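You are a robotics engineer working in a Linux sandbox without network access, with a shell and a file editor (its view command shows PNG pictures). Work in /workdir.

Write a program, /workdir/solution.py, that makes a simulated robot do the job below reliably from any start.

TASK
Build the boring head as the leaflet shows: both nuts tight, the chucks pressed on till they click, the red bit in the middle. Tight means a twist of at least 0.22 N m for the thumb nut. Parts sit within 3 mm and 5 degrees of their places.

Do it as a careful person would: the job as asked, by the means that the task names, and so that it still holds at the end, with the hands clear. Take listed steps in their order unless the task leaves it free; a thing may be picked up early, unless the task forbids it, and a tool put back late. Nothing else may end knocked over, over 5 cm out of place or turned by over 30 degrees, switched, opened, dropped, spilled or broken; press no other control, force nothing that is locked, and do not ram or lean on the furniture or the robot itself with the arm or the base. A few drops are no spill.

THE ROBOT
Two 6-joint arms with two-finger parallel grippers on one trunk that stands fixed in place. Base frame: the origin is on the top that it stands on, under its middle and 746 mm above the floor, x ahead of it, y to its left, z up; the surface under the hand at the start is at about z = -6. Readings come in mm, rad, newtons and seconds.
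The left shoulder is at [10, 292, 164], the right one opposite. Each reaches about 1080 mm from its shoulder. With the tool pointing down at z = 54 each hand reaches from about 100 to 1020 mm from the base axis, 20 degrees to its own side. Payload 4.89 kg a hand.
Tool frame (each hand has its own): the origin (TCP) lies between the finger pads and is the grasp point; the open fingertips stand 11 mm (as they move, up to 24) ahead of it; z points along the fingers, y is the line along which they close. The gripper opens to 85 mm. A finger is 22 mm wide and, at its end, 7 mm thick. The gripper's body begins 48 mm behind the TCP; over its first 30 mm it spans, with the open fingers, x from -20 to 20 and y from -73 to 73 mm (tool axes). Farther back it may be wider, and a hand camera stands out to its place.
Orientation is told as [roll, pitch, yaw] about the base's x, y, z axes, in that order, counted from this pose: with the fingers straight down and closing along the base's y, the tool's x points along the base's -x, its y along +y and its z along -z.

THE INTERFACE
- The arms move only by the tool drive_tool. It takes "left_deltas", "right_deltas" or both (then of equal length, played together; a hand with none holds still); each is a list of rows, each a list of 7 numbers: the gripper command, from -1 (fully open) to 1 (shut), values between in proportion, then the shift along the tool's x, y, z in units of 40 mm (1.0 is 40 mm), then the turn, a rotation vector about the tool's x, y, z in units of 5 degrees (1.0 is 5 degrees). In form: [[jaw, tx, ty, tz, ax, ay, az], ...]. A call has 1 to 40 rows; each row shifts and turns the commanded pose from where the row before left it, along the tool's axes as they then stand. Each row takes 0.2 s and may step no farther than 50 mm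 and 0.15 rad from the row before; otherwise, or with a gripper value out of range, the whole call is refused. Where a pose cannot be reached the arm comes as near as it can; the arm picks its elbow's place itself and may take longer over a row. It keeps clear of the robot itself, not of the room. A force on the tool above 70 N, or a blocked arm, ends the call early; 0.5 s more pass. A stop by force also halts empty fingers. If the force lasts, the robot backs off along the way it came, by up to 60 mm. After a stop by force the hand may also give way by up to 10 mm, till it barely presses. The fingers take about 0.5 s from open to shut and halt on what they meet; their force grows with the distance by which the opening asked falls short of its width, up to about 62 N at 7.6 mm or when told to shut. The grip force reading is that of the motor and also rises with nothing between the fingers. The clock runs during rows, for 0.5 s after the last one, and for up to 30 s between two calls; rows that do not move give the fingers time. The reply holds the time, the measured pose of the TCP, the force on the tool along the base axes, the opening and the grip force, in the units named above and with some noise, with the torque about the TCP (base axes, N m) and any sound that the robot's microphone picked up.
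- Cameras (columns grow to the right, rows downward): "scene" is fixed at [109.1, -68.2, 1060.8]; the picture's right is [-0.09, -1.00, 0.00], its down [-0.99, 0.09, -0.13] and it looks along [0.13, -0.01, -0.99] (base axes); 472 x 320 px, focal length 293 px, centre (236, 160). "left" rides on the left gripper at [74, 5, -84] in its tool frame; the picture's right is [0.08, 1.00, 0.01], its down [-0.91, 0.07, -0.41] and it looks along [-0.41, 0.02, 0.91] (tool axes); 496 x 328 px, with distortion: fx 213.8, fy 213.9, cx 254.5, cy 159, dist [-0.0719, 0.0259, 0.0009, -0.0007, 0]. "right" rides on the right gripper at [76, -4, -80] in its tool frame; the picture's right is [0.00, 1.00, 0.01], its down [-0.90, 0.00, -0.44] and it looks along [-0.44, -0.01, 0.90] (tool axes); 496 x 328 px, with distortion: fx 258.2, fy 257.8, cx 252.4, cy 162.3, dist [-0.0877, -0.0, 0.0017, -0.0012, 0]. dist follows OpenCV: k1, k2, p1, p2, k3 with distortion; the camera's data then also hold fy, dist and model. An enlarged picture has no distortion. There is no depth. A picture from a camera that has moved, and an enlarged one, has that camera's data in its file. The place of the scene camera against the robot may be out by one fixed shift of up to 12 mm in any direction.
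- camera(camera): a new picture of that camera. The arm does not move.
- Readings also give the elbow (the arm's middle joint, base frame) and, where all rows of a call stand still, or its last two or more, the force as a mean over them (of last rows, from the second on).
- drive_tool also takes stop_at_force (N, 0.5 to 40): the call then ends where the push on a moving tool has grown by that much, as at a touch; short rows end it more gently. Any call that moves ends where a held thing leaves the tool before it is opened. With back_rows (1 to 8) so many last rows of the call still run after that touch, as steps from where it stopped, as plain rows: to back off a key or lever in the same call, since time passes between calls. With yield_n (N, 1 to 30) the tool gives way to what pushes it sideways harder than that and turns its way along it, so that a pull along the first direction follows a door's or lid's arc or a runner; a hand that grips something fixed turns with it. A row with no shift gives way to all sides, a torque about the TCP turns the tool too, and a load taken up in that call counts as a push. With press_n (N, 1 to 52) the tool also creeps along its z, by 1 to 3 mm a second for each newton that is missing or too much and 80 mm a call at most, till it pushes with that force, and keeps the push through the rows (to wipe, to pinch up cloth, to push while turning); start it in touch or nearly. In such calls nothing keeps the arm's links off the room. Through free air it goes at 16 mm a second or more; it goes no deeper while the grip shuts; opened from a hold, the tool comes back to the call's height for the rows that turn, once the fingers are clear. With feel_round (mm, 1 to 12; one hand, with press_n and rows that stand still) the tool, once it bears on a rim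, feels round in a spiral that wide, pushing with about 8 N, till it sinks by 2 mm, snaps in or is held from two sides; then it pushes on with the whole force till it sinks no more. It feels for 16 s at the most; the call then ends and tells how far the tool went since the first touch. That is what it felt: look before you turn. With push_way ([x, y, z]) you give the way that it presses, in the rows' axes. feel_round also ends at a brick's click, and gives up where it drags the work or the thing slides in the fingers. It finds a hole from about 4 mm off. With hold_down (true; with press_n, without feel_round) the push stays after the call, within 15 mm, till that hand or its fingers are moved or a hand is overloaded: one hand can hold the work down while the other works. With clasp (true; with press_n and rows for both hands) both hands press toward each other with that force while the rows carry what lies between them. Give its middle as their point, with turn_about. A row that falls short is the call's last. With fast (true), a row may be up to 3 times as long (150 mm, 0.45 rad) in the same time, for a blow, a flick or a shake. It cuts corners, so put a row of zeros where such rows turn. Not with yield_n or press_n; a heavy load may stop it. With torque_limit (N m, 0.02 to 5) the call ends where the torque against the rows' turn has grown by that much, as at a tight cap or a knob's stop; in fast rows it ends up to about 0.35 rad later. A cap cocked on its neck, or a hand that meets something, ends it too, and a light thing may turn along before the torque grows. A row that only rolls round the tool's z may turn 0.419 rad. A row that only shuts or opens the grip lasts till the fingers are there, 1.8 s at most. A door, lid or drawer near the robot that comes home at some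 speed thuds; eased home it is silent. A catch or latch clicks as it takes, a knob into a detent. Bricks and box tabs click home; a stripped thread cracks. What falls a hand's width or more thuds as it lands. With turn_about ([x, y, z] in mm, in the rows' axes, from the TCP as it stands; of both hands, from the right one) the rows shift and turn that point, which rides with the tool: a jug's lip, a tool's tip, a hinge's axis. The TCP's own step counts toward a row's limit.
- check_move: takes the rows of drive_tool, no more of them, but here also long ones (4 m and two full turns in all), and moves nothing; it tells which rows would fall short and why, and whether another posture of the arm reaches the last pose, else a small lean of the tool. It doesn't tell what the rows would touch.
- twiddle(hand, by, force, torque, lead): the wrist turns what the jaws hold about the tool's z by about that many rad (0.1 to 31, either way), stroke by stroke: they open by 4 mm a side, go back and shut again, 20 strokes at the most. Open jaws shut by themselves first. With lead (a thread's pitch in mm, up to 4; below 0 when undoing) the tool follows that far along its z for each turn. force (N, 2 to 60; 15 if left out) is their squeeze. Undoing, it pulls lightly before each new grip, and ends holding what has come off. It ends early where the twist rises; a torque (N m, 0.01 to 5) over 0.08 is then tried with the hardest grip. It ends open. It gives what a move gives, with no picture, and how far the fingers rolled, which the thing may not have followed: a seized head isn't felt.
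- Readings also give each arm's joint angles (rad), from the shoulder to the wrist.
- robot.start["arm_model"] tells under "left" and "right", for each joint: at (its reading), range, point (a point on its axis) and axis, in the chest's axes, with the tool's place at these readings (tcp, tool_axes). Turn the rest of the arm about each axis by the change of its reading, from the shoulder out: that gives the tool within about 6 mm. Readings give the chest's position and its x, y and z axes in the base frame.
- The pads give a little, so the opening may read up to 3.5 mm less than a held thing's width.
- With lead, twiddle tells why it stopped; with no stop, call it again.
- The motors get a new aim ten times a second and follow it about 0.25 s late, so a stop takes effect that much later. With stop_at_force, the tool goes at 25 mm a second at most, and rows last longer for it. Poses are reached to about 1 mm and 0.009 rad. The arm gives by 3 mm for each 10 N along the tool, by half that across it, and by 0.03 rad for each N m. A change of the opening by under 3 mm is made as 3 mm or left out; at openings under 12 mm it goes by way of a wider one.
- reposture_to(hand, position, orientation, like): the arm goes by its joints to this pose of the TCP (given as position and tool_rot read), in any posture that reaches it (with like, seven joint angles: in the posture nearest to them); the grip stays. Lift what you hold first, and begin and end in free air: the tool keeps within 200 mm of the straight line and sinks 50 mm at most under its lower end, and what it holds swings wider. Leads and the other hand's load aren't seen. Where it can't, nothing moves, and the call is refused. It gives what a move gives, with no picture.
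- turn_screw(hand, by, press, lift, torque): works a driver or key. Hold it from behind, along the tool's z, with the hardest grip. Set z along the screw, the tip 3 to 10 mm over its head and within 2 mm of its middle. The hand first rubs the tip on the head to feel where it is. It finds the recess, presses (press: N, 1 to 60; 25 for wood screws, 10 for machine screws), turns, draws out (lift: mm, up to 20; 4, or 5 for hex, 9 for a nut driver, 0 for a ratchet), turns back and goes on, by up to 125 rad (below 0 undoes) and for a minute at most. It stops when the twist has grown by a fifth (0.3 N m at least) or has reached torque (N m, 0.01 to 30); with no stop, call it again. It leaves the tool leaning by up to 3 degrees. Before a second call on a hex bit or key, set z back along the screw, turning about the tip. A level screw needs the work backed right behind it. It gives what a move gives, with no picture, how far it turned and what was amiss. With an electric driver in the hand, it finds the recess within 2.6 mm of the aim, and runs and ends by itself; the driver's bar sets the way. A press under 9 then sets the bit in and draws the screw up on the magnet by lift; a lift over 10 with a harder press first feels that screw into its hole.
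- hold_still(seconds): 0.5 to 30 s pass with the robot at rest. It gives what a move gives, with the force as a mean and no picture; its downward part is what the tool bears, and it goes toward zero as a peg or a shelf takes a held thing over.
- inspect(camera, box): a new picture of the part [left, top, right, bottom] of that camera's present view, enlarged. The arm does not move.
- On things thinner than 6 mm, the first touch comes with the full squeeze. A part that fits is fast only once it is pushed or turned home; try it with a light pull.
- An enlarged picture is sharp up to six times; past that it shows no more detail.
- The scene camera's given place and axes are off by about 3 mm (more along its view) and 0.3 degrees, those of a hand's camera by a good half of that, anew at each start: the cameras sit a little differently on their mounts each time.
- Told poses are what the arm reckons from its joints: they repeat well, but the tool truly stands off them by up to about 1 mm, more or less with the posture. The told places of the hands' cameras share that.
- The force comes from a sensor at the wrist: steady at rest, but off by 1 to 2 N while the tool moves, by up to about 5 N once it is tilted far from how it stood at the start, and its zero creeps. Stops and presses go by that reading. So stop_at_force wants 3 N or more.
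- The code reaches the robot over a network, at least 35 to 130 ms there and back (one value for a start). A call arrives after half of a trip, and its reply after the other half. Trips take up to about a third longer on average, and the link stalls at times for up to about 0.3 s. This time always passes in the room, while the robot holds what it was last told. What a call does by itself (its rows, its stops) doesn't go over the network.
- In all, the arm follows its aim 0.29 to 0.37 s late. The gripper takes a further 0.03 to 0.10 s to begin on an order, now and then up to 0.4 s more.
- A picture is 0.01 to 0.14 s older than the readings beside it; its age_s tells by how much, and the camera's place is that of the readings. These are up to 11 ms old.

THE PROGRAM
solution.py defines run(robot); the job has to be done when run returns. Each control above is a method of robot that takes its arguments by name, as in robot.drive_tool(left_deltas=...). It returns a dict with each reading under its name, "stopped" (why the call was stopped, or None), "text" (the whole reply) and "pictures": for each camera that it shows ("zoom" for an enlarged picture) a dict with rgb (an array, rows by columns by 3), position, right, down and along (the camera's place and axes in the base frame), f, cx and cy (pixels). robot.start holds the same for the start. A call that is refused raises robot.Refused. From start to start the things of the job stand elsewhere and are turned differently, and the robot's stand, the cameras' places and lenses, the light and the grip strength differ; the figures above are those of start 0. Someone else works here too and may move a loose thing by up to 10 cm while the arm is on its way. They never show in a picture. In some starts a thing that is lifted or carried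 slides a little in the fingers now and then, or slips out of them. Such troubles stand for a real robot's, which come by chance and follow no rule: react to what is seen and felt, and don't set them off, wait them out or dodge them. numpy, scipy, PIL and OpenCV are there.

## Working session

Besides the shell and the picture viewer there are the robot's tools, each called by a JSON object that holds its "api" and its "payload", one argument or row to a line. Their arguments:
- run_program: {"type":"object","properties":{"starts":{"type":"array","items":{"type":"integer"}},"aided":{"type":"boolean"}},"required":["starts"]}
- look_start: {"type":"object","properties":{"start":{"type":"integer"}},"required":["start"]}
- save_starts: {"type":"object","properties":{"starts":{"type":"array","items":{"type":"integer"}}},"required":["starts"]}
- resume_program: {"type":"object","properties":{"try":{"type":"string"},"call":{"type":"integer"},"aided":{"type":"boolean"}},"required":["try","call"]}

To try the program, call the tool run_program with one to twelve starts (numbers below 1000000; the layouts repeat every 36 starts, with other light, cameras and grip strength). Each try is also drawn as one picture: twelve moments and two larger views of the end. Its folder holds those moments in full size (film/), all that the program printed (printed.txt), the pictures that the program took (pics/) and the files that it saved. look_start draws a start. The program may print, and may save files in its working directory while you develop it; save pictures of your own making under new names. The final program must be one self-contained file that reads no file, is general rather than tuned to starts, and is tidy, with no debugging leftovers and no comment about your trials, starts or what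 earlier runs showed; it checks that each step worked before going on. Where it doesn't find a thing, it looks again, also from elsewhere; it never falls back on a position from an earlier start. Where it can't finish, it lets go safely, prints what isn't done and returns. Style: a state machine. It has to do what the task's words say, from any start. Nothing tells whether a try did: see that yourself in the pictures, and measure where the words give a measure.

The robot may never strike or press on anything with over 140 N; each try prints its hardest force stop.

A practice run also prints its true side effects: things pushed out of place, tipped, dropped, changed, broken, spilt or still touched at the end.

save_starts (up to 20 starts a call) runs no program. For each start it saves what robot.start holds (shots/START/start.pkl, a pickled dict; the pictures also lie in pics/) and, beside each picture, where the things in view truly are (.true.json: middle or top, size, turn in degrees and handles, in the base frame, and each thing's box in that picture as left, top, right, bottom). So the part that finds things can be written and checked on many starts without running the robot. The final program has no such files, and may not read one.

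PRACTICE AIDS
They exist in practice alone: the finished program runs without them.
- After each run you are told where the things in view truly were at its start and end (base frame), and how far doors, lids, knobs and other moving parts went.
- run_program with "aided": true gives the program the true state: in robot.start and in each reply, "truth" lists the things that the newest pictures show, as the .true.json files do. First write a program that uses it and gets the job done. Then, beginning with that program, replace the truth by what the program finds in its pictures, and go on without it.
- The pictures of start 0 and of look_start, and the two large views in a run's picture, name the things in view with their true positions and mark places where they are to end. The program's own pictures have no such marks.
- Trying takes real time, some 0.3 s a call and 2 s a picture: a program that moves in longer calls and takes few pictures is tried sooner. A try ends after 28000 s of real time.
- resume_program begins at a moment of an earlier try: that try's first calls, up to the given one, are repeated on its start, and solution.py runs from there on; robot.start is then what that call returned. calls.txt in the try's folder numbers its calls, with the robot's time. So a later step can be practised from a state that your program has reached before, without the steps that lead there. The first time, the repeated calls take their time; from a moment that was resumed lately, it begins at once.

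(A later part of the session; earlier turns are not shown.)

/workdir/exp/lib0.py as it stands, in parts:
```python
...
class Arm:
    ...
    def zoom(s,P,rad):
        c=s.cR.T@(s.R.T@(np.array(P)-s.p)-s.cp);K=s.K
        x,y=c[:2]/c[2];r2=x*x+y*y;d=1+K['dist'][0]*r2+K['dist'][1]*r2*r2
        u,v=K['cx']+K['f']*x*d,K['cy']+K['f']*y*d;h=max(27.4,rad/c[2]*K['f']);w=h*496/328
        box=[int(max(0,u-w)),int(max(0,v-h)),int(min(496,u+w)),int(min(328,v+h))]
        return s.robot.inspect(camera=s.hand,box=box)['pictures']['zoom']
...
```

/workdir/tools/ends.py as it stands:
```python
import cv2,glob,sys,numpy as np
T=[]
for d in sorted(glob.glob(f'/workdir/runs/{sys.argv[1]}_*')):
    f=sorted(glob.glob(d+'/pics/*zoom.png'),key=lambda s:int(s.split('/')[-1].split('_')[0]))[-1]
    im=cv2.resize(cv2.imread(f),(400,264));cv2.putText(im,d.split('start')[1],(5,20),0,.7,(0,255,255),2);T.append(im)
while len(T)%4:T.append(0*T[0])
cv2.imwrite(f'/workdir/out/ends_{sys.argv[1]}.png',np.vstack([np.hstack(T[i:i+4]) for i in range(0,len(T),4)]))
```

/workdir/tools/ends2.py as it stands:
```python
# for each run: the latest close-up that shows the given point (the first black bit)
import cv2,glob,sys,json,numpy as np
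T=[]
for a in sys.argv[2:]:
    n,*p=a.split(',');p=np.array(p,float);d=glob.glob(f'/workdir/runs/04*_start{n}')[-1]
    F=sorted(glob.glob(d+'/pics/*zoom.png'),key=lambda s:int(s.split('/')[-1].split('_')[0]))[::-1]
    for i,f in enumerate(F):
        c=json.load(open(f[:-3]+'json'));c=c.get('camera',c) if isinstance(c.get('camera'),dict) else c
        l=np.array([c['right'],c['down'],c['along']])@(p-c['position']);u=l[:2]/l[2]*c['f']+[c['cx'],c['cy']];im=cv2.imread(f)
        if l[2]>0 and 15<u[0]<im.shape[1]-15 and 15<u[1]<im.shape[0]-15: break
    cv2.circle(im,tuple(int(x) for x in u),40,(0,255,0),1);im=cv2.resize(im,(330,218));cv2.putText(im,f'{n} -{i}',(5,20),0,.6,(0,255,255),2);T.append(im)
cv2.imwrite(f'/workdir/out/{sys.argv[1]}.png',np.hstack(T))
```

{"api": "run_program", "payload": {
  "starts": [177,196,197,199,200,201,202,203,204,205,206,207],
  "aided": false
}}

```text
start 177: the program ran to its end; ended at 1594 s after 739 calls; force stops 1, the hardest at 70 N; side effects: none; picture: runs/045_start177/film.png
truly, at the start (base frame, mm): ball bearing middle [425.0, -67.0, 3.0], turned 80.0 degrees; geared spindle middle [313.0, 542.0, 28.0], turned -27.0 degrees; ball bearing middle [173.0, 330.0, 3.0], turned 92.0 degrees; geared spindle middle [170.0, 161.0, 28.0], turned 75.0 degrees; ball bearing middle [171.0, -14.0, 3.0], turned 5.0 degrees; geared spindle middle [153.0, 243.0, 28.0], turned 50.0 degrees; black dowel bit middle [331.0, -268.0, 35.0], turned -89.0 degrees; red dowel bit middle [331.0, -229.0, 35.0], turned -89.0 degrees; gear cover middle [467.0, 116.0, 12.0], turned -101.0 degrees; thick washer middle [328.0, -100.0, 25.0], turned -89.0 degrees; thick washer middle [336.0, -139.0, 26.0], turned -85.0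 degrees; quick chuck middle [176.0, 76.0, 7.0], turned 55.0 degrees; quick chuck middle [246.0, -59.0, 7.0], turned -174.0 degrees; quick chuck middle [466.0, 305.0, 7.0], turned 106.0 degrees; thumb nut middle [132.0, -58.0, 5.0], turned 2.0 degrees; head leaflet middle [648.0, 28.0, 121.0], turned -87.0 degrees
truly, at the end (base frame, mm): black dowel bit middle [274.0, 129.0, 122.0], turned -87.0 degrees; red dowel bit middle [275.0, 90.0, 122.0], turned -13.0 degrees; black dowel bit middle [276.0, 50.0, 122.0], turned -88.0 degrees; gear cover middle [275.0, 90.0, 41.0], turned -89.0 degrees; quick chuck middle [275.0, 50.0, 85.0], turned -96.0 degrees; quick chuck middle [275.0, 90.0, 85.0], turned -42.0 degrees; quick chuck middle [274.0, 129.0, 85.0], turned -118.0 degrees; thumb nut middle [276.0, 3.0, 68.0], turned -120.0 degrees; thumb nut middle [273.0, 176.0, 68.0], turned 176.0 degrees
The bearing at -40 mm is seated.
The bearing at +0 mm is seated.
The bearing at +40 mm is seated.
The spindle at +40 mm is seated.
The spindle at +0 mm is seated.
The spindle at -40 mm is seated.
The cover at +0 mm is seated.
The washer at -87 mm is seated.
The washer at +87 mm is seated.
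The nut at -87 mm is seated.
The nut at +87 mm is seated.
The chuck at -40 mm is seated.
The chuck at +0 mm is seated.
The chuck at +40 mm is seated.
The black bit at -40 mm is seated.
The red bit at +0 mm is seated.
The black bit at +40 mm is seated.

start 196: the program ran to its end; ended at 1695 s after 743 calls; force stops 1, the hardest at 72 N; side effects: none; picture: runs/045_start196/film.png
truly, at the start (base frame, mm): ball bearing middle [453.0, 260.0, -2.0], turned -123.0 degrees; geared spindle middle [293.0, 412.0, 23.0], turned -110.0 degrees; ball bearing middle [129.0, 309.0, -2.0], turned -16.0 degrees; geared spindle middle [267.0, 217.0, 23.0], turned 67.0 degrees; ball bearing middle [190.0, 136.0, -2.0], turned -122.0 degrees; geared spindle middle [96.0, -36.0, 23.0], turned -66.0 degrees; black dowel bit middle [272.0, -287.0, 31.0], turned -100.0 degrees; red dowel bit middle [258.0, -365.0, 31.0], turned -100.0 degrees; black dowel bit middle [265.0, -326.0, 31.0], turned -100.0 degrees; gear cover middle [359.0, -20.0, 7.0], turned 89.0 degrees; thick washer middle [289.0, -194.0, 21.0], turned -100.0 degrees; thick washer middle [279.0, -251.0, 18.0], turned -97.0 degrees; quick chuck middle [361.0, -228.0, 2.0], turned -110.0 degrees; quick chuck middle [418.0, 147.0, 2.0], turned -98.0 degrees; thumb nut middle [99.0, -200.0, 0.0], turned 54.0 degrees; thumb nut middle [175.0, -123.0, 0.0], turned 76.0 degrees
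truly, at the end (base frame, mm): ball bearing middle [273.0, -3.0, 22.0], turned -134.0 degrees; black dowel bit middle [266.0, -41.0, 118.0], turned -21.0 degrees; red dowel bit middle [273.0, -2.0, 118.0], turned -95.0 degrees; black dowel bit middle [279.0, 36.0, 118.0], turned -95.0 degrees; gear cover middle [272.0, -2.0, 37.0], turned 80.0 degrees; thick washer middle [257.0, -88.0, 54.0], turned -97.0 degrees; quick chuck middle [273.0, -2.0, 81.0], turned 57.0 degrees; quick chuck middle [265.0, -41.0, 81.0], turned 170.0 degrees; quick chuck middle [279.0, 37.0, 81.0], turned 58.0 degrees; thumb nut middle [288.0, 84.0, 64.0], turned -24.0 degrees; thumb nut middle [257.0, -89.0, 64.0], turned 27.0 degrees
The bearing at -40 mm is seated.
The bearing at +0 mm is seated.
The bearing at +40 mm is seated.
The spindle at +40 mm is seated.
The spindle at +0 mm is seated.
The spindle at -40 mm is seated.
The cover at +0 mm is seated.
The washer at -88 mm is seated.
The washer at +88 mm is seated.
The nut at -88 mm is seated.
The nut at +88 mm is seated.
The chuck at -40 mm is seated.
The chuck at +0 mm is seated.
The chuck at +40 mm is seated.
The black bit at -40 mm is seated.
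The red bit at +0 mm is seated.
The black bit at +40 mm is seated.

start 197: the program ran to its end; ended at 1701 s after 802 calls; force stops 0; side effects: none; picture: runs/045_start197/film.png
truly, at the start (base frame, mm): ball bearing middle [428.0, 297.0, -1.0], turned -108.0 degrees; geared spindle middle [152.0, 139.0, 26.0], turned -119.0 degrees; ball bearing middle [94.0, 241.0, -1.0], turned 170.0 degrees; geared spindle middle [210.0, -32.0, 26.0], turned -171.0 degrees; ball bearing middle [141.0, -153.0, -1.0], turned -106.0 degrees; geared spindle middle [311.0, -243.0, 34.0], turned 174.0 degrees; black dowel bit middle [313.0, -396.0, 33.0], turned -94.0 degrees; red dowel bit middle [308.0, -479.0, 33.0], turned -94.0 degrees; black dowel bit middle [310.0, -438.0, 33.0], turned -94.0 degrees; gear cover middle [383.0, -109.0, 8.0], turned -95.0 degrees; thick washer middle [319.0, -297.0, 23.0], turned -94.0 degrees; thick washer middle [321.0, -343.0, 23.0], turned -99.0 degrees; quick chuck middle [463.0, -159.0, 3.0], turned -46.0 degrees; quick chuck middle [212.0, -127.0, 3.0], turned -125.0 degrees; quick chuck middle [371.0, -366.0, 3.0], turned -72.0 degrees; thumb nut middle [420.0, -282.0, 1.0], turned 11.0 degrees
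truly, at the end (base frame, mm): ball bearing middle [284.0, -71.0, 24.0], turned -113.0 degrees; geared spindle middle [284.0, -72.0, 52.0], turned -173.0 degrees; geared spindle middle [281.0, -113.0, 52.0], turned -138.0 degrees; black dowel bit middle [279.0, -155.0, 125.0], turned 7.0 degrees; red dowel bit middle [282.0, -113.0, 125.0], turned 52.0 degrees; black dowel bit middle [284.0, -71.0, 125.0], turned -68.0 degrees; gear cover middle [282.0, -114.0, 40.0], turned -94.0 degrees; thick washer middle [276.0, -205.0, 57.0], turned -97.0 degrees; thick washer middle [287.0, -21.0, 57.0], turned 33.0 degrees; quick chuck middle [282.0, -113.0, 85.0], turned 90.0 degrees; quick chuck middle [279.0, -155.0, 85.0], turned -64.0 degrees; quick chuck middle [284.0, -72.0, 85.0], turned 48.0 degrees; thumb nut middle [287.0, -22.0, 68.0], turned 67.0 degrees; thumb nut middle [275.0, -205.0, 68.0], turned 75.0 degrees
The bearing at -42 mm is seated.
The bearing at +0 mm is seated.
The bearing at +42 mm is seated.
The spindle at +42 mm is seated.
The spindle at +0 mm is seated.
The spindle at -42 mm is seated.
The cover at +0 mm is seated.
The washer at -92 mm is seated.
The washer at +92 mm is seated.
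PICK: the fingers shut to 0.0 mm, which is not the nut's width
The nut at -92 mm is seated.
The nut at +92 mm is seated.
The chuck at -42 mm is seated.
The chuck at +0 mm is seated.
The chuck at +42 mm is seated.
The black bit at -42 mm is seated.
The red bit at +0 mm is seated.
The black bit at +42 mm is seated.

start 199: the program ran to its end; ended at 1718 s after 820 calls; force stops 0; side effects: none; picture: runs/045_start199/film.png
truly, at the start (base frame, mm): ball bearing middle [341.0, 299.0, -2.0], turned -142.0 degrees; geared spindle middle [132.0, -72.0, 23.0], turned 3.0 degrees; geared spindle middle [343.0, -158.0, 23.0], turned -110.0 degrees; ball bearing middle [456.0, 149.0, -2.0], turned 121.0 degrees; black dowel bit middle [302.0, -444.0, 30.0], turned -94.0 degrees; red dowel bit middle [299.0, -483.0, 30.0], turned -94.0 degrees; black dowel bit middle [296.0, -522.0, 30.0], turned -94.0 degrees; gear cover middle [439.0, -92.0, 7.0], turned 92.0 degrees; quick chuck middle [191.0, -129.0, 2.0], turned 97.0 degrees; quick chuck middle [103.0, -576.0, 2.0], turned -87.0 degrees; thumb nut middle [215.0, -357.0, 0.0], turned 135.0 degrees; head leaflet middle [616.0, -87.0, 124.0], turned -91.0 degrees
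truly, at the end (base frame, mm): geared spindle middle [274.0, -123.0, 47.0], turned -105.0 degrees; ball bearing middle [271.0, -162.0, 22.0], turned 116.0 degrees; black dowel bit middle [269.0, -201.0, 116.0], turned 22.0 degrees; red dowel bit middle [271.0, -162.0, 116.0], turned -39.0 degrees; black dowel bit middle [274.0, -123.0, 116.0], turned -83.0 degrees; gear cover middle [271.0, -161.0, 36.0], turned 86.0 degrees; quick chuck middle [269.0, -201.0, 79.0], turned -110.0 degrees; quick chuck middle [271.0, -162.0, 79.0], turned -150.0 degrees; quick chuck middle [274.0, -123.0, 79.0], turned -122.0 degrees; thumb nut middle [277.0, -76.0, 62.0], turned -43.0 degrees; thumb nut middle [265.0, -248.0, 62.0], turned 12.0 degrees
The bearing at -39 mm is seated.
The bearing at +0 mm is seated.
The bearing at +39 mm is seated.
The spindle at +39 mm is seated.
The spindle at +0 mm is seated.
The spindle at -39 mm is seated.
The cover at +0 mm is seated.
The washer at -86 mm is seated.
The washer at +86 mm is seated.
The nut at -86 mm is seated.
The nut at +86 mm is seated.
The chuck at -39 mm is seated.
The chuck at +0 mm is seated.
The chuck at +39 mm is seated.
The black bit at -39 mm is seated.
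The red bit at +0 mm is seated.
The black bit at +39 mm is seated.

start 200: the program ran to its end; ended at 1538 s after 734 calls; force stops 0; side effects: none; picture: runs/045_start200/film.png
truly, at the start (base frame, mm): ball bearing middle [381.0, 426.0, -3.0], turned -7.0 degrees; geared spindle middle [69.0, 181.0, 23.0], turned -165.0 degrees; ball bearing middle [466.0, -221.0, -3.0], turned 121.0 degrees; geared spindle middle [189.0, 56.0, 23.0], turned -28.0 degrees; ball bearing middle [379.0, -13.0, -3.0], turned 164.0 degrees; geared spindle middle [469.0, 308.0, 23.0], turned -126.0 degrees; black dowel bit middle [371.0, -330.0, 30.0], turned -89.0 degrees; red dowel bit middle [371.0, -289.0, 30.0], turned -89.0 degrees; black dowel bit middle [372.0, -370.0, 30.0], turned -89.0 degrees; gear cover middle [482.0, 135.0, 6.0], turned 94.0 degrees; thick washer middle [373.0, -192.0, 20.0], turned -85.0 degrees; thick washer middle [370.0, -239.0, 20.0], turned -89.0 degrees; quick chuck middle [393.0, -66.0, 1.0], turned -61.0 degrees; quick chuck middle [227.0, -11.0, 1.0], turned -176.0 degrees; quick chuck middle [217.0, -67.0, 1.0], turned -60.0 degrees; thumb nut middle [119.0, -107.0, -1.0], turned 167.0 degrees
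truly, at the end (base frame, mm): ball bearing middle [317.0, -51.0, 21.0], turned -97.0 degrees; ball bearing middle [316.0, 31.0, 21.0], turned -178.0 degrees; ball bearing middle [317.0, -10.0, 21.0], turned 149.0 degrees; geared spindle middle [317.0, -50.0, 48.0], turned -145.0 degrees; black dowel bit middle [317.0, -50.0, 119.0], turned 2.0 degrees; red dowel bit middle [316.0, -10.0, 119.0], turned -74.0 degrees; black dowel bit middle [316.0, 31.0, 119.0], turned 32.0 degrees; gear cover middle [316.0, -10.0, 37.0], turned 91.0 degrees; thick washer middle [318.0, -99.0, 54.0], turned -83.0 degrees; quick chuck middle [316.0, -10.0, 81.0], turned 99.0 degrees; quick chuck middle [317.0, -50.0, 81.0], turned -97.0 degrees; quick chuck middle [316.0, 31.0, 81.0], turned 172.0 degrees; thumb nut middle [315.0, 79.0, 64.0], turned 25.0 degrees; thumb nut middle [318.0, -99.0, 64.0], turned -32.0 degrees
The bearing at -41 mm is seated.
The bearing at +0 mm is seated.
The bearing at +41 mm is seated.
The spindle at +41 mm is seated.
The spindle at +0 mm is seated.
The spindle at -41 mm is seated.
The cover at +0 mm is seated.
The washer at -89 mm is seated.
The washer at +89 mm is seated.
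The nut at -89 mm is seated.
The nut at +89 mm is seated.
The chuck at -41 mm is seated.
The chuck at +0 mm is seated.
The chuck at +41 mm is seated.
The black bit at -41 mm is seated.
The red bit at +0 mm is seated.
The black bit at +41 mm is seated.

start 201: the program ran to its end; ended at 1792 s after 781 calls; force stops 0; side effects: none; picture: runs/045_start201/film.png
truly, at the start (base frame, mm): ball bearing middle [231.0, -138.0, -2.0], turned 127.0 degrees; geared spindle middle [460.0, 156.0, 22.0], turned -154.0 degrees; ball bearing middle [473.0, -65.0, -2.0], turned -143.0 degrees; geared spindle middle [180.0, 342.0, 22.0], turned -179.0 degrees; ball bearing middle [470.0, 7.0, -2.0], turned -66.0 degrees; geared spindle middle [175.0, 239.0, 22.0], turned 99.0 degrees; black dowel bit middle [323.0, -307.0, 29.0], turned -92.0 degrees; red dowel bit middle [325.0, -233.0, 29.0], turned -92.0 degrees; black dowel bit middle [324.0, -270.0, 29.0], turned -92.0 degrees; gear cover middle [395.0, 100.0, 7.0], turned 91.0 degrees; thick washer middle [328.0, -145.0, 20.0], turned -92.0 degrees; thick washer middle [328.0, -203.0, 13.0], turned -92.0 degrees; quick chuck middle [478.0, 301.0, 2.0], turned -103.0 degrees; quick chuck middle [228.0, -32.0, 2.0], turned -93.0 degrees; thumb nut middle [267.0, 285.0, 0.0], turned -17.0 degrees; head leaflet middle [640.0, -9.0, 131.0], turned -95.0 degrees
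truly, at the end (base frame, mm): ball bearing middle [283.0, 48.0, 21.0], turned 165.0 degrees; geared spindle middle [284.0, 85.0, 45.0], turned -124.0 degrees; ball bearing middle [282.0, 11.0, 21.0], turned -129.0 degrees; ball bearing middle [284.0, 85.0, 21.0], turned -74.0 degrees; black dowel bit middle [284.0, 85.0, 110.0], turned -78.0 degrees; red dowel bit middle [283.0, 48.0, 110.0], turned -79.0 degrees; black dowel bit middle [282.0, 11.0, 110.0], turned -78.0 degrees; gear cover middle [282.0, 49.0, 34.0], turned 88.0 degrees; thick washer middle [281.0, -33.0, 50.0], turned -100.0 degrees; thick washer middle [284.0, 129.0, 50.0], turned -41.0 degrees; quick chuck middle [282.0, 11.0, 75.0], turned -176.0 degrees; quick chuck middle [284.0, 85.0, 75.0], turned 56.0 degrees; quick chuck middle [283.0, 48.0, 75.0], turned 98.0 degrees; thumb nut middle [281.0, -34.0, 59.0], turned 67.0 degrees; thumb nut middle [285.0, 129.0, 59.0], turned 90.0 degrees
The bearing at -37 mm is seated.
The bearing at +0 mm is seated.
The bearing at +37 mm is seated.
The spindle at +37 mm is seated.
The spindle at +0 mm is seated.
PICK: the spindle has slipped from the fingers
The spindle at -37 mm is seated.
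The cover at +0 mm is seated.
The washer at -81 mm is seated.
The washer at +81 mm is seated.
FASTEN: the nut does not come tight
The nut at -81 mm is seated.
The nut at +81 mm is seated.
The chuck at -37 mm is seated.
PICK: the chuck has slipped from the fingers
The chuck at +0 mm is seated.
PICK: the chuck has slipped from the fingers
The chuck at +37 mm is seated.
The black bit at -37 mm is seated.
The red bit at +0 mm is seated.
The black bit at +37 mm is seated.

start 202: the program ran to its end; ended at 1673 s after 790 calls; force stops 0; side effects: none; picture: runs/045_start202/film.png
truly, at the start (base frame, mm): ball bearing middle [110.0, -130.0, 4.0], turned 52.0 degrees; geared spindle middle [454.0, 133.0, 14.0], turned -69.0 degrees; ball bearing middle [451.0, 18.0, 4.0], turned 43.0 degrees; geared spindle middle [471.0, 320.0, 29.0], turned -131.0 degrees; ball bearing middle [293.0, 213.0, 4.0], turned -63.0 degrees; geared spindle middle [459.0, -48.0, 29.0], turned -89.0 degrees; gear cover middle [366.0, -68.0, 13.0], turned 80.0 degrees; thick washer middle [284.0, -260.0, 27.0], turned -93.0 degrees; quick chuck middle [408.0, -198.0, 8.0], turned 171.0 degrees; quick chuck middle [234.0, -234.0, 8.0], turned -146.0 degrees; quick chuck middle [163.0, 257.0, 8.0], turned 143.0 degrees; thumb nut middle [367.0, -243.0, 6.0], turned -107.0 degrees; thumb nut middle [130.0, 110.0, 6.0], turned -68.0 degrees; head leaflet middle [595.0, -173.0, 130.0], turned -99.0 degrees
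truly, at the end (base frame, mm): geared spindle middle [262.0, -69.0, 54.0], turned 171.0 degrees; ball bearing middle [262.0, -69.0, 28.0], turned 21.0 degrees; geared spindle middle [257.0, -108.0, 54.0], turned 116.0 degrees; ball bearing middle [268.0, -30.0, 28.0], turned -132.0 degrees; geared spindle middle [268.0, -30.0, 54.0], turned -109.0 degrees; red dowel bit middle [262.0, -69.0, 123.0], turned -16.0 degrees; black dowel bit middle [268.0, -30.0, 123.0], turned -94.0 degrees; gear cover middle [262.0, -69.0, 42.0], turned 81.0 degrees; thick washer middle [250.0, -155.0, 59.0], turned -100.0 degrees; quick chuck middle [257.0, -108.0, 86.0], turned -61.0 degrees; quick chuck middle [262.0, -69.0, 86.0], turned 86.0 degrees; quick chuck middle [268.0, -30.0, 86.0], turned -166.0 degrees; thumb nut middle [275.0, 17.0, 69.0], turned -101.0 degrees; thumb nut middle [250.0, -155.0, 69.0], turned -82.0 degrees
The bearing at -39 mm is seated.
The bearing at +0 mm is seated.
The bearing at +39 mm is seated.
The spindle at +39 mm is seated.
The spindle at +0 mm is seated.
The spindle at -39 mm is seated.
The cover at +0 mm is seated.
The washer at -87 mm is seated.
The washer at +87 mm is seated.
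The nut at -87 mm is seated.
The nut at +87 mm is seated.
The chuck at -39 mm is seated.
The chuck at +0 mm is seated.
The chuck at +39 mm is seated.
The black bit at -39 mm is seated.
The red bit at +0 mm is seated.
The black bit at +39 mm is seated.

start 203: the program ran to its end; ended at 1531 s after 755 calls; force stops 0; side effects: none; picture: runs/045_start203/film.png
truly, at the start (base frame, mm): ball bearing middle [173.0, 288.0, -2.0], turned -106.0 degrees; geared spindle middle [214.0, 380.0, 24.0], turned -147.0 degrees; ball bearing middle [208.0, 192.0, -2.0], turned -100.0 degrees; geared spindle middle [72.0, 193.0, 24.0], turned 127.0 degrees; ball bearing middle [131.0, 64.0, -2.0], turned -16.0 degrees; geared spindle middle [359.0, -27.0, 24.0], turned 89.0 degrees; black dowel bit middle [333.0, -272.0, 32.0], turned -92.0 degrees; red dowel bit middle [332.0, -313.0, 32.0], turned -92.0 degrees; black dowel bit middle [330.0, -354.0, 32.0], turned -92.0 degrees; gear cover middle [453.0, 8.0, 7.0], turned 90.0 degrees; thick washer middle [336.0, -174.0, 22.0], turned -92.0 degrees; thick washer middle [334.0, -236.0, 15.0], turned -94.0 degrees; quick chuck middle [363.0, 95.0, 2.0], turned -74.0 degrees; quick chuck middle [496.0, 199.0, 2.0], turned 111.0 degrees; quick chuck middle [181.0, -150.0, 2.0], turned 88.0 degrees; thumb nut middle [190.0, -42.0, 0.0], turned -137.0 degrees
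truly, at the end (base frame, mm): black dowel bit middle [291.0, -31.0, 123.0], turned -78.0 degrees; red dowel bit middle [292.0, 10.0, 123.0], turned -4.0 degrees; black dowel bit middle [294.0, 51.0, 123.0], turned 26.0 degrees; gear cover middle [292.0, 10.0, 38.0], turned 89.0 degrees; quick chuck middle [291.0, -31.0, 84.0], turned 110.0 degrees; quick chuck middle [293.0, 51.0, 84.0], turned -77.0 degrees; quick chuck middle [292.0, 10.0, 84.0], turned 137.0 degrees; thumb nut middle [289.0, -81.0, 66.0], turned 94.0 degrees; thumb nut middle [295.0, 101.0, 66.0], turned -64.0 degrees
INSERT: the bearing has slipped from the fingers
The bearing at -41 mm is seated.
The bearing at +0 mm is seated.
The bearing at +41 mm is seated.
The spindle at +41 mm is seated.
The spindle at +0 mm is seated.
The spindle at -41 mm is seated.
The cover at +0 mm is seated.
The washer at -91 mm is seated.
The washer at +91 mm is seated.
The nut at -91 mm is seated.
The nut at +91 mm is seated.
The chuck at -41 mm is seated.
The chuck at +0 mm is seated.
The chuck at +41 mm is seated.
The black bit at -41 mm is seated.
The red bit at +0 mm is seated.
The black bit at +41 mm is seated.

start 204: the program ran to its end; ended at 2216 s after 1159 calls; force stops 0; side effects: none; picture: runs/045_start204/film.png
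truly, at the start (base frame, mm): ball bearing middle [127.0, -125.0, 1.0], turned 43.0 degrees; geared spindle middle [200.0, 70.0, 27.0], turned 119.0 degrees; ball bearing middle [450.0, -56.0, 1.0], turned -171.0 degrees; geared spindle middle [309.0, 105.0, 27.0], turned 174.0 degrees; ball bearing middle [202.0, -278.0, 1.0], turned 85.0 degrees; geared spindle middle [453.0, 67.0, 27.0], turned -15.0 degrees; black dowel bit middle [241.0, -418.0, 34.0], turned -103.0 degrees; red dowel bit middle [223.0, -496.0, 34.0], turned -103.0 degrees; black dowel bit middle [232.0, -457.0, 34.0], turned -103.0 degrees; gear cover middle [399.0, -177.0, 10.0], turned -112.0 degrees; thick washer middle [257.0, -327.0, 24.0], turned -99.0 degrees; thick washer middle [250.0, -370.0, 24.0], turned -107.0 degrees; quick chuck middle [329.0, -403.0, 5.0], turned 80.0 degrees; quick chuck middle [286.0, -527.0, 5.0], turned -149.0 degrees; thumb nut middle [251.0, 136.0, 3.0], turned -108.0 degrees; head leaflet middle [589.0, -193.0, 132.0], turned -103.0 degrees
truly, at the end (base frame, mm): ball bearing middle [266.0, -95.0, 25.0], turned 117.0 degrees; geared spindle middle [247.0, -173.0, 52.0], turned -21.0 degrees; black dowel bit middle [247.0, -173.0, 122.0], turned -87.0 degrees; red dowel bit middle [257.0, -134.0, 122.0], turned 4.0 degrees; black dowel bit middle [266.0, -95.0, 122.0], turned -57.0 degrees; gear cover middle [256.0, -135.0, 40.0], turned -103.0 degrees; thick washer middle [236.0, -220.0, 57.0], turned -144.0 degrees; quick chuck middle [247.0, -173.0, 84.0], turned 160.0 degrees; quick chuck middle [256.0, -134.0, 84.0], turned -80.0 degrees; quick chuck middle [265.0, -95.0, 84.0], turned 126.0 degrees; thumb nut middle [236.0, -220.0, 67.0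], turned 143.0 degrees
PICK: the bearing has slipped from the fingers
The bearing at -40 mm is seated.
The bearing at +0 mm is seated.
The bearing at +40 mm is seated.
The spindle at +40 mm is seated.
The spindle at +0 mm is seated.
The spindle at -40 mm is seated.
PICK: the cover has slipped from the fingers
The cover at +0 mm is seated.
The washer at -88 mm is seated.
The washer at +88 mm is seated.
The nut at -88 mm is seated.
The nut at +88 mm is seated.
PICK: the chuck has slipped from the fingers
The chuck at -40 mm is seated.
The chuck at +0 mm is seated.
The chuck at +40 mm is seated.
The black bit at -40 mm is seated.
The red bit at +0 mm is seated.
The black bit at +40 mm is seated.

start 205: the program ran to its end; ended at 1509 s after 775 calls; force stops 0; side effects: none; picture: runs/045_start205/film.png
truly, at the start (base frame, mm): ball bearing middle [423.0, 290.0, 4.0], turned 57.0 degrees; geared spindle middle [413.0, -41.0, 28.0], turned -81.0 degrees; ball bearing middle [226.0, -222.0, 4.0], turned -155.0 degrees; geared spindle middle [239.0, 208.0, 28.0], turned 12.0 degrees; geared spindle middle [464.0, 97.0, 28.0], turned 2.0 degrees; gear cover middle [417.0, -201.0, 12.0], turned -74.0 degrees; thick washer middle [335.0, -236.0, 26.0], turned -90.0 degrees; thick washer middle [335.0, -278.0, 26.0], turned -90.0 degrees; quick chuck middle [131.0, -95.0, 8.0], turned 160.0 degrees; quick chuck middle [106.0, -265.0, 8.0], turned 153.0 degrees; quick chuck middle [475.0, -27.0, 8.0], turned 69.0 degrees; thumb nut middle [214.0, -337.0, 6.0], turned 160.0 degrees; thumb nut middle [204.0, 126.0, 6.0], turned -118.0 degrees; head leaflet middle [623.0, -14.0, 136.0], turned -90.0 degrees
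truly, at the end (base frame, mm): ball bearing middle [284.0, -46.0, 27.0], turned -32.0 degrees; geared spindle middle [284.0, -46.0, 51.0], turned -43.0 degrees; black dowel bit middle [284.0, -84.0, 118.0], turned -15.0 degrees; red dowel bit middle [283.0, -46.0, 118.0], turned -15.0 degrees; black dowel bit middle [284.0, -8.0, 118.0], turned 0.0 degrees; gear cover middle [284.0, -46.0, 41.0], turned -90.0 degrees; thick washer middle [284.0, -129.0, 57.0], turned -67.0 degrees; quick chuck middle [284.0, -46.0, 82.0], turned -83.0 degrees; quick chuck middle [283.0, -8.0, 82.0], turned 1.0 degrees; quick chuck middle [284.0, -84.0, 82.0], turned -38.0 degrees; thumb nut middle [283.0, 37.0, 66.0], turned -141.0 degrees; thumb nut middle [284.0, -129.0, 66.0], turned -179.0 degrees
The bearing at -38 mm is seated.
The bearing at +0 mm is seated.
The bearing at +38 mm is seated.
The spindle at +38 mm is seated.
The spindle at +0 mm is seated.
The spindle at -38 mm is seated.
The cover at +0 mm is seated.
The washer at -83 mm is seated.
The washer at +83 mm is seated.
The nut at -83 mm is seated.
The nut at +83 mm is seated.
The chuck at -38 mm is seated.
The chuck at +0 mm is seated.
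The chuck at +38 mm is seated.
The black bit at -38 mm is seated.
The red bit at +0 mm is seated.
The black bit at +38 mm is seated.

start 206: the program ran to its end; ended at 1731 s after 805 calls; force stops 0; side effects: none; picture: runs/045_start206/film.png
truly, at the start (base frame, mm): ball bearing middle [78.0, -45.0, 3.0], turned -77.0 degrees; geared spindle middle [145.0, 225.0, 28.0], turned 90.0 degrees; ball bearing middle [216.0, 290.0, 3.0], turned -150.0 degrees; geared spindle middle [386.0, -33.0, 28.0], turned 121.0 degrees; geared spindle middle [56.0, 95.0, 28.0], turned -44.0 degrees; gear cover middle [365.0, -179.0, 12.0], turned 91.0 degrees; thick washer middle [250.0, -285.0, 25.0], turned -97.0 degrees; thick washer middle [239.0, -326.0, 25.0], turned -100.0 degrees; quick chuck middle [143.0, -61.0, 7.0], turned -118.0 degrees; quick chuck middle [390.0, 66.0, 7.0], turned 118.0 degrees; thumb nut middle [230.0, 227.0, 5.0], turned -22.0 degrees; thumb nut middle [433.0, -477.0, 5.0], turned 78.0 degrees; head leaflet middle [580.0, -95.0, 128.0], turned -98.0 degrees
truly, at the end (base frame, mm): geared spindle middle [228.0, -53.0, 51.0], turned 118.0 degrees; black dowel bit middle [219.0, -128.0, 118.0], turned -89.0 degrees; red dowel bit middle [223.0, -90.0, 118.0], turned -60.0 degrees; black dowel bit middle [228.0, -53.0, 118.0], turned -62.0 degrees; gear cover middle [223.0, -90.0, 40.0], turned 83.0 degrees; thick washer middle [212.0, -174.0, 56.0], turned -102.0 degrees; quick chuck middle [219.0, -128.0, 82.0], turned 133.0 degrees; quick chuck middle [223.0, -90.0, 82.0], turned 91.0 degrees; quick chuck middle [228.0, -53.0, 82.0], turned -88.0 degrees; thumb nut middle [213.0, -173.0, 66.0], turned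 -123.0 degrees; thumb nut middle [233.0, -8.0, 66.0], turned 139.0 degrees
The bearing at -38 mm is seated.
The bearing at +0 mm is seated.
The bearing at +38 mm is seated.
The spindle at +38 mm is seated.
The spindle at +0 mm is seated.
The spindle at -38 mm is seated.
The cover at +0 mm is seated.
The washer at -83 mm is seated.
The washer at +83 mm is seated.
INSERT: the nut has slipped from the fingers
The nut at -83 mm is seated.
The nut at +83 mm is seated.
The chuck at -38 mm is seated.
The chuck at +0 mm is seated.
The chuck at +38 mm is seated.
The black bit at -38 mm is seated.
The red bit at +0 mm is seated.
The black bit at +38 mm is seated.

start 207: the program ran to its end; ended at 1569 s after 804 calls; force stops 0; side effects: none; picture: runs/045_start207/film.png
truly, at the start (base frame, mm): ball bearing middle [323.0, 51.0, -3.0], turned 147.0 degrees; geared spindle middle [283.0, 172.0, 24.0], turned 1.0 degrees; ball bearing middle [421.0, 476.0, -3.0], turned -92.0 degrees; geared spindle middle [158.0, 233.0, 33.0], turned -59.0 degrees; ball bearing middle [53.0, 221.0, -3.0], turned -131.0 degrees; geared spindle middle [45.0, 100.0, 24.0], turned 52.0 degrees; red dowel bit middle [295.0, -159.0, 32.0], turned -84.0 degrees; gear cover middle [380.0, 235.0, 6.0], turned 92.0 degrees; thick washer middle [284.0, -58.0, 21.0], turned -84.0 degrees; thick washer middle [289.0, -106.0, 21.0], turned -84.0 degrees; quick chuck middle [361.0, 21.0, 1.0], turned -164.0 degrees; quick chuck middle [308.0, 410.0, 1.0], turned -8.0 degrees; quick chuck middle [381.0, -220.0, 1.0], turned 37.0 degrees; thumb nut middle [197.0, -89.0, -1.0], turned 164.0 degrees; thumb nut middle [445.0, 35.0, -1.0], turned 116.0 degrees; head leaflet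 middle [563.0, 222.0, 129.0], turned -84.0 degrees
truly, at the end (base frame, mm): ball bearing middle [219.0, 73.0, 22.0], turned 153.0 degrees; geared spindle middle [210.0, 157.0, 51.0], turned -6.0 degrees; ball bearing middle [210.0, 157.0, 22.0], turned 145.0 degrees; black dowel bit middle [210.0, 157.0, 126.0], turned -48.0 degrees; red dowel bit middle [214.0, 114.0, 126.0], turned -76.0 degrees; black dowel bit middle [219.0, 72.0, 126.0], turned -80.0 degrees; gear cover middle [214.0, 115.0, 38.0], turned 97.0 degrees; thick washer middle [225.0, 21.0, 56.0], turned -92.0 degrees; thick washer middle [204.0, 207.0, 56.0], turned -48.0 degrees; quick chuck middle [214.0, 114.0, 85.0], turned 67.0 degrees; quick chuck middle [219.0, 73.0, 85.0], turned 30.0 degrees; quick chuck middle [210.0, 157.0, 85.0], turned -56.0 degrees; thumb nut middle [204.0, 207.0, 67.0], turned 161.0 degrees; thumb nut middle [225.0, 22.0, 67.0], turned 29.0 degrees
The bearing at -43 mm is seated.
The bearing at +0 mm is seated.
PICK: the fingers shut to 0.0 mm, which is not the bearing's width
The bearing at +43 mm is seated.
The spindle at +43 mm is seated.
The spindle at +0 mm is seated.
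The spindle at -43 mm is seated.
The cover at +0 mm is seated.
The washer at -94 mm is seated.
The washer at +94 mm is seated.
The nut at -94 mm is seated.
The nut at +94 mm is seated.
The chuck at -43 mm is seated.
The chuck at +0 mm is seated.
The chuck at +43 mm is seated.
The black bit at -43 mm is seated.
The red bit at +0 mm is seated.
The black bit at +43 mm is seated.
```

```bash
cd /workdir && export OMP_NUM_THREADS=1 OPENBLAS_NUM_THREADS=1 && python3 tools/ends.py 045; python3 tools/ends2.py extra045 202,257,-108,123 204,276,-49,67 179,261,-210,113; cat > /tmp/m2.py <<'E'
import cv2,glob,numpy as np
d='runs/045_start177/pics'
F=sorted(glob.glob(d+'/*zoom.png'),key=lambda s:int(s.split('/')[-1].split('_')[0]))
T=[]
for f in F[44:56]:
    im=cv2.resize(cv2.imread(f),(330,218));cv2.putText(im,'177 '+f.split('/')[-1][:3],(5,20),0,.6,(0,255,255),2);T.append(im)
top=np.hstack([cv2.imread('out/extra045.png'),np.zeros((218,330,3),np.uint8)])
cv2.imwrite('out/m177b.png',np.vstack([top]+[np.hstack(T[i:i+4]) for i in range(0,12,4)]))
E
python3 /tmp/m2.py; cat runs/045_start*/printed.txt | grep -v "is seated" | sort | uniq -c; grep -c "is seated" runs/045_start*/printed.txt | tr '\n' ' '; grep -n "NUT_TORQUE" solution.py | head -2; cmp solution.py out/final_045.py && cmp solution.py runs/045_start207/solution.py && echo same; grep -n -i "open(\|pickle\|truth\|debug" solution.py
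```

```text
      1 FASTEN: the nut does not come tight
      1 INSERT: the bearing has slipped from the fingers
      1 INSERT: the nut has slipped from the fingers
      1 PICK: the bearing has slipped from the fingers
      3 PICK: the chuck has slipped from the fingers
      1 PICK: the cover has slipped from the fingers
      1 PICK: the fingers shut to 0.0 mm, which is not the bearing's width
      1 PICK: the fingers shut to 0.0 mm, which is not the nut's width
      1 PICK: the spindle has slipped from the fingers
runs/045_start177/printed.txt:17 runs/045_start196/printed.txt:17 runs/045_start197/printed.txt:17 runs/045_start199/printed.txt:17 runs/045_start200/printed.txt:17 runs/045_start201/printed.txt:17 runs/045_start202/printed.txt:17 runs/045_start203/printed.txt:17 runs/045_start204/printed.txt:17 runs/045_start205/printed.txt:17 runs/045_start206/printed.txt:17 runs/045_start207/printed.txt:17 444:THREAD_PITCH, NUT_TORQUE, FIRM_PUSH = 1.25, 0.32, 52
1910:            arm.twiddle(3 if borne else 31, 0.01 if borne else lead, torque=NUT_TORQUE)
same
```

View /workdir/out/ends_045.png

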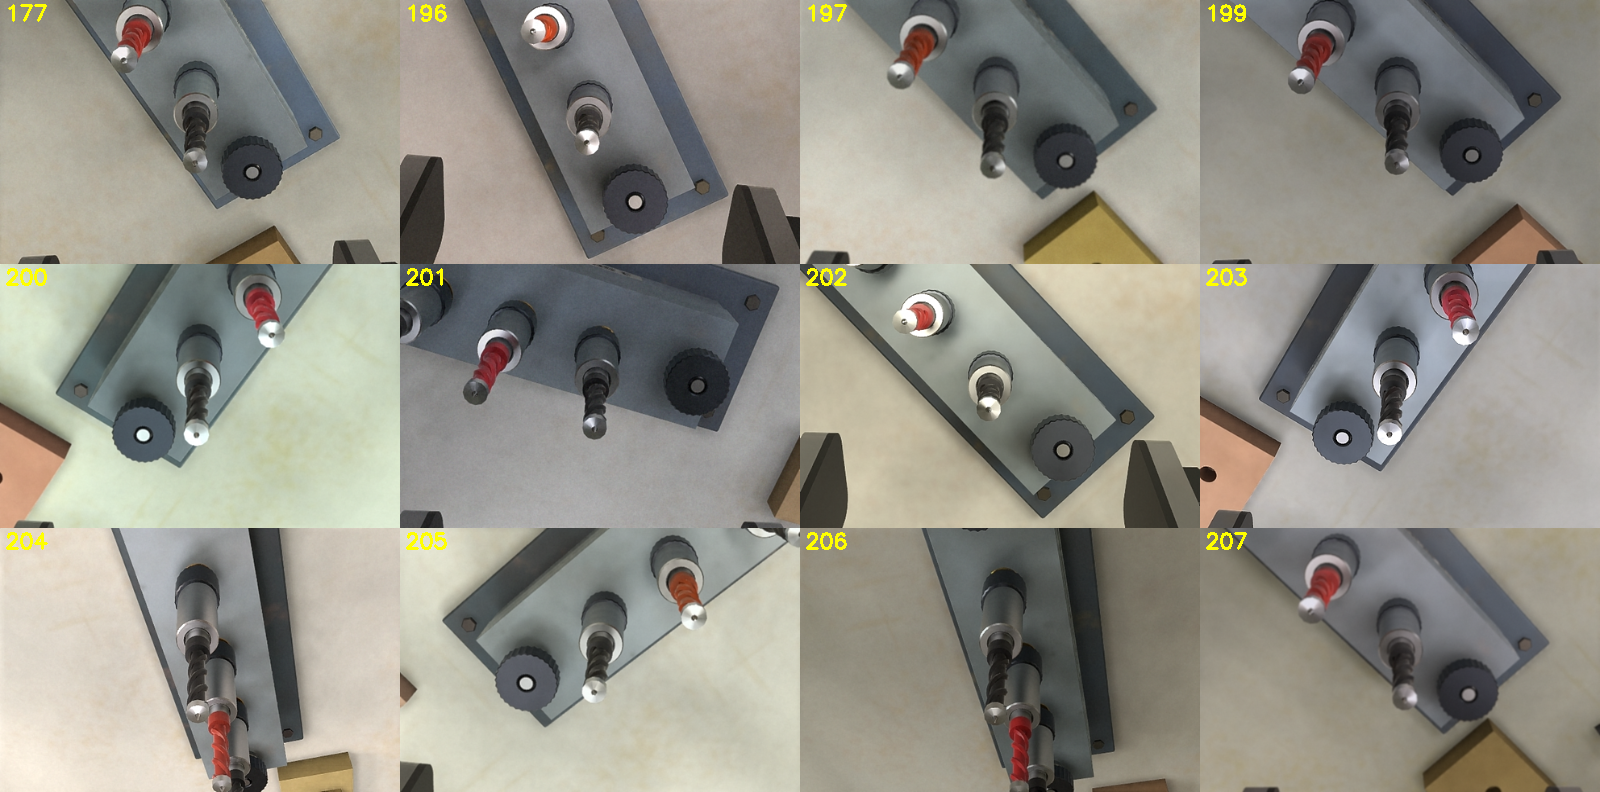

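View /workdir/out/m177b.png

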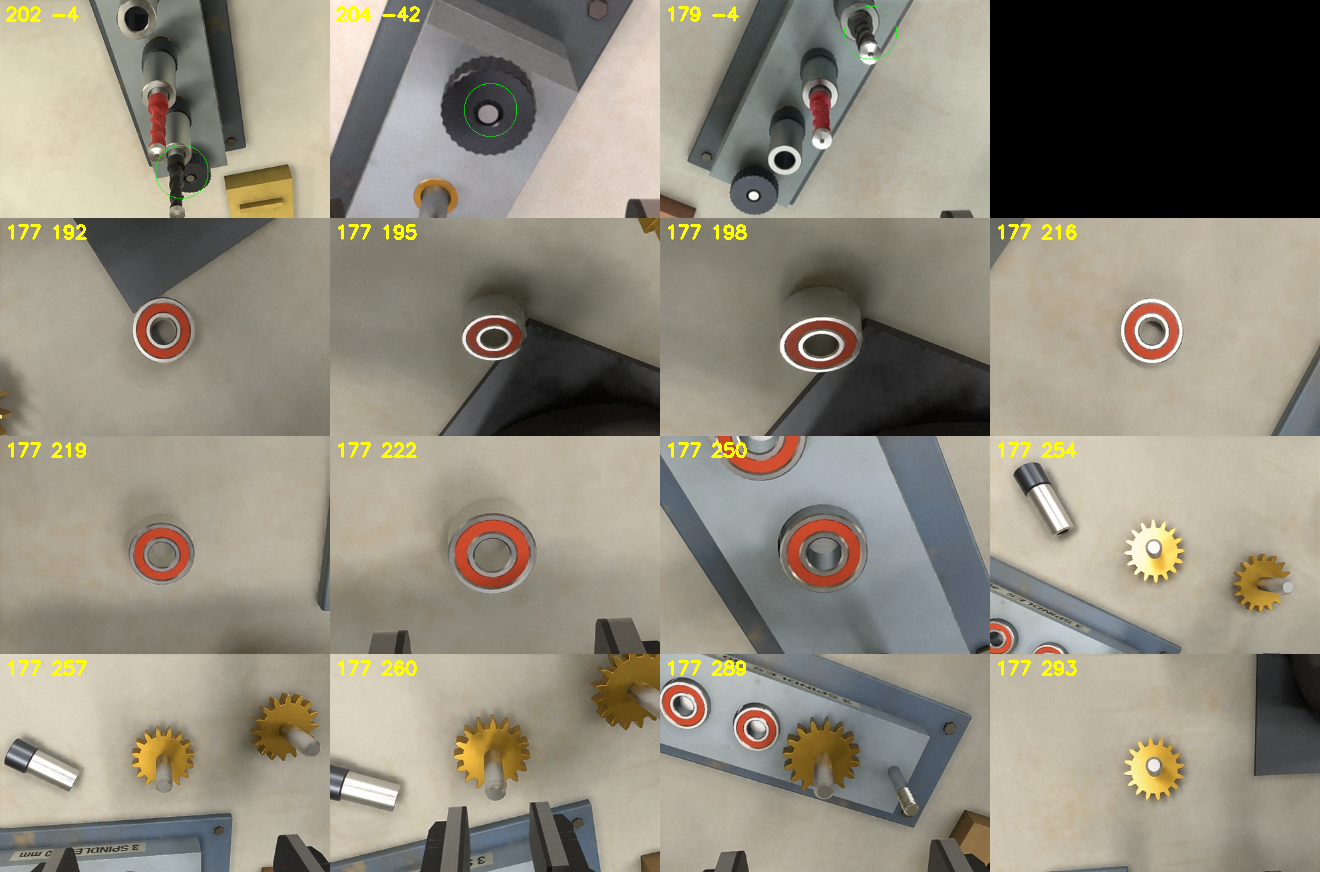

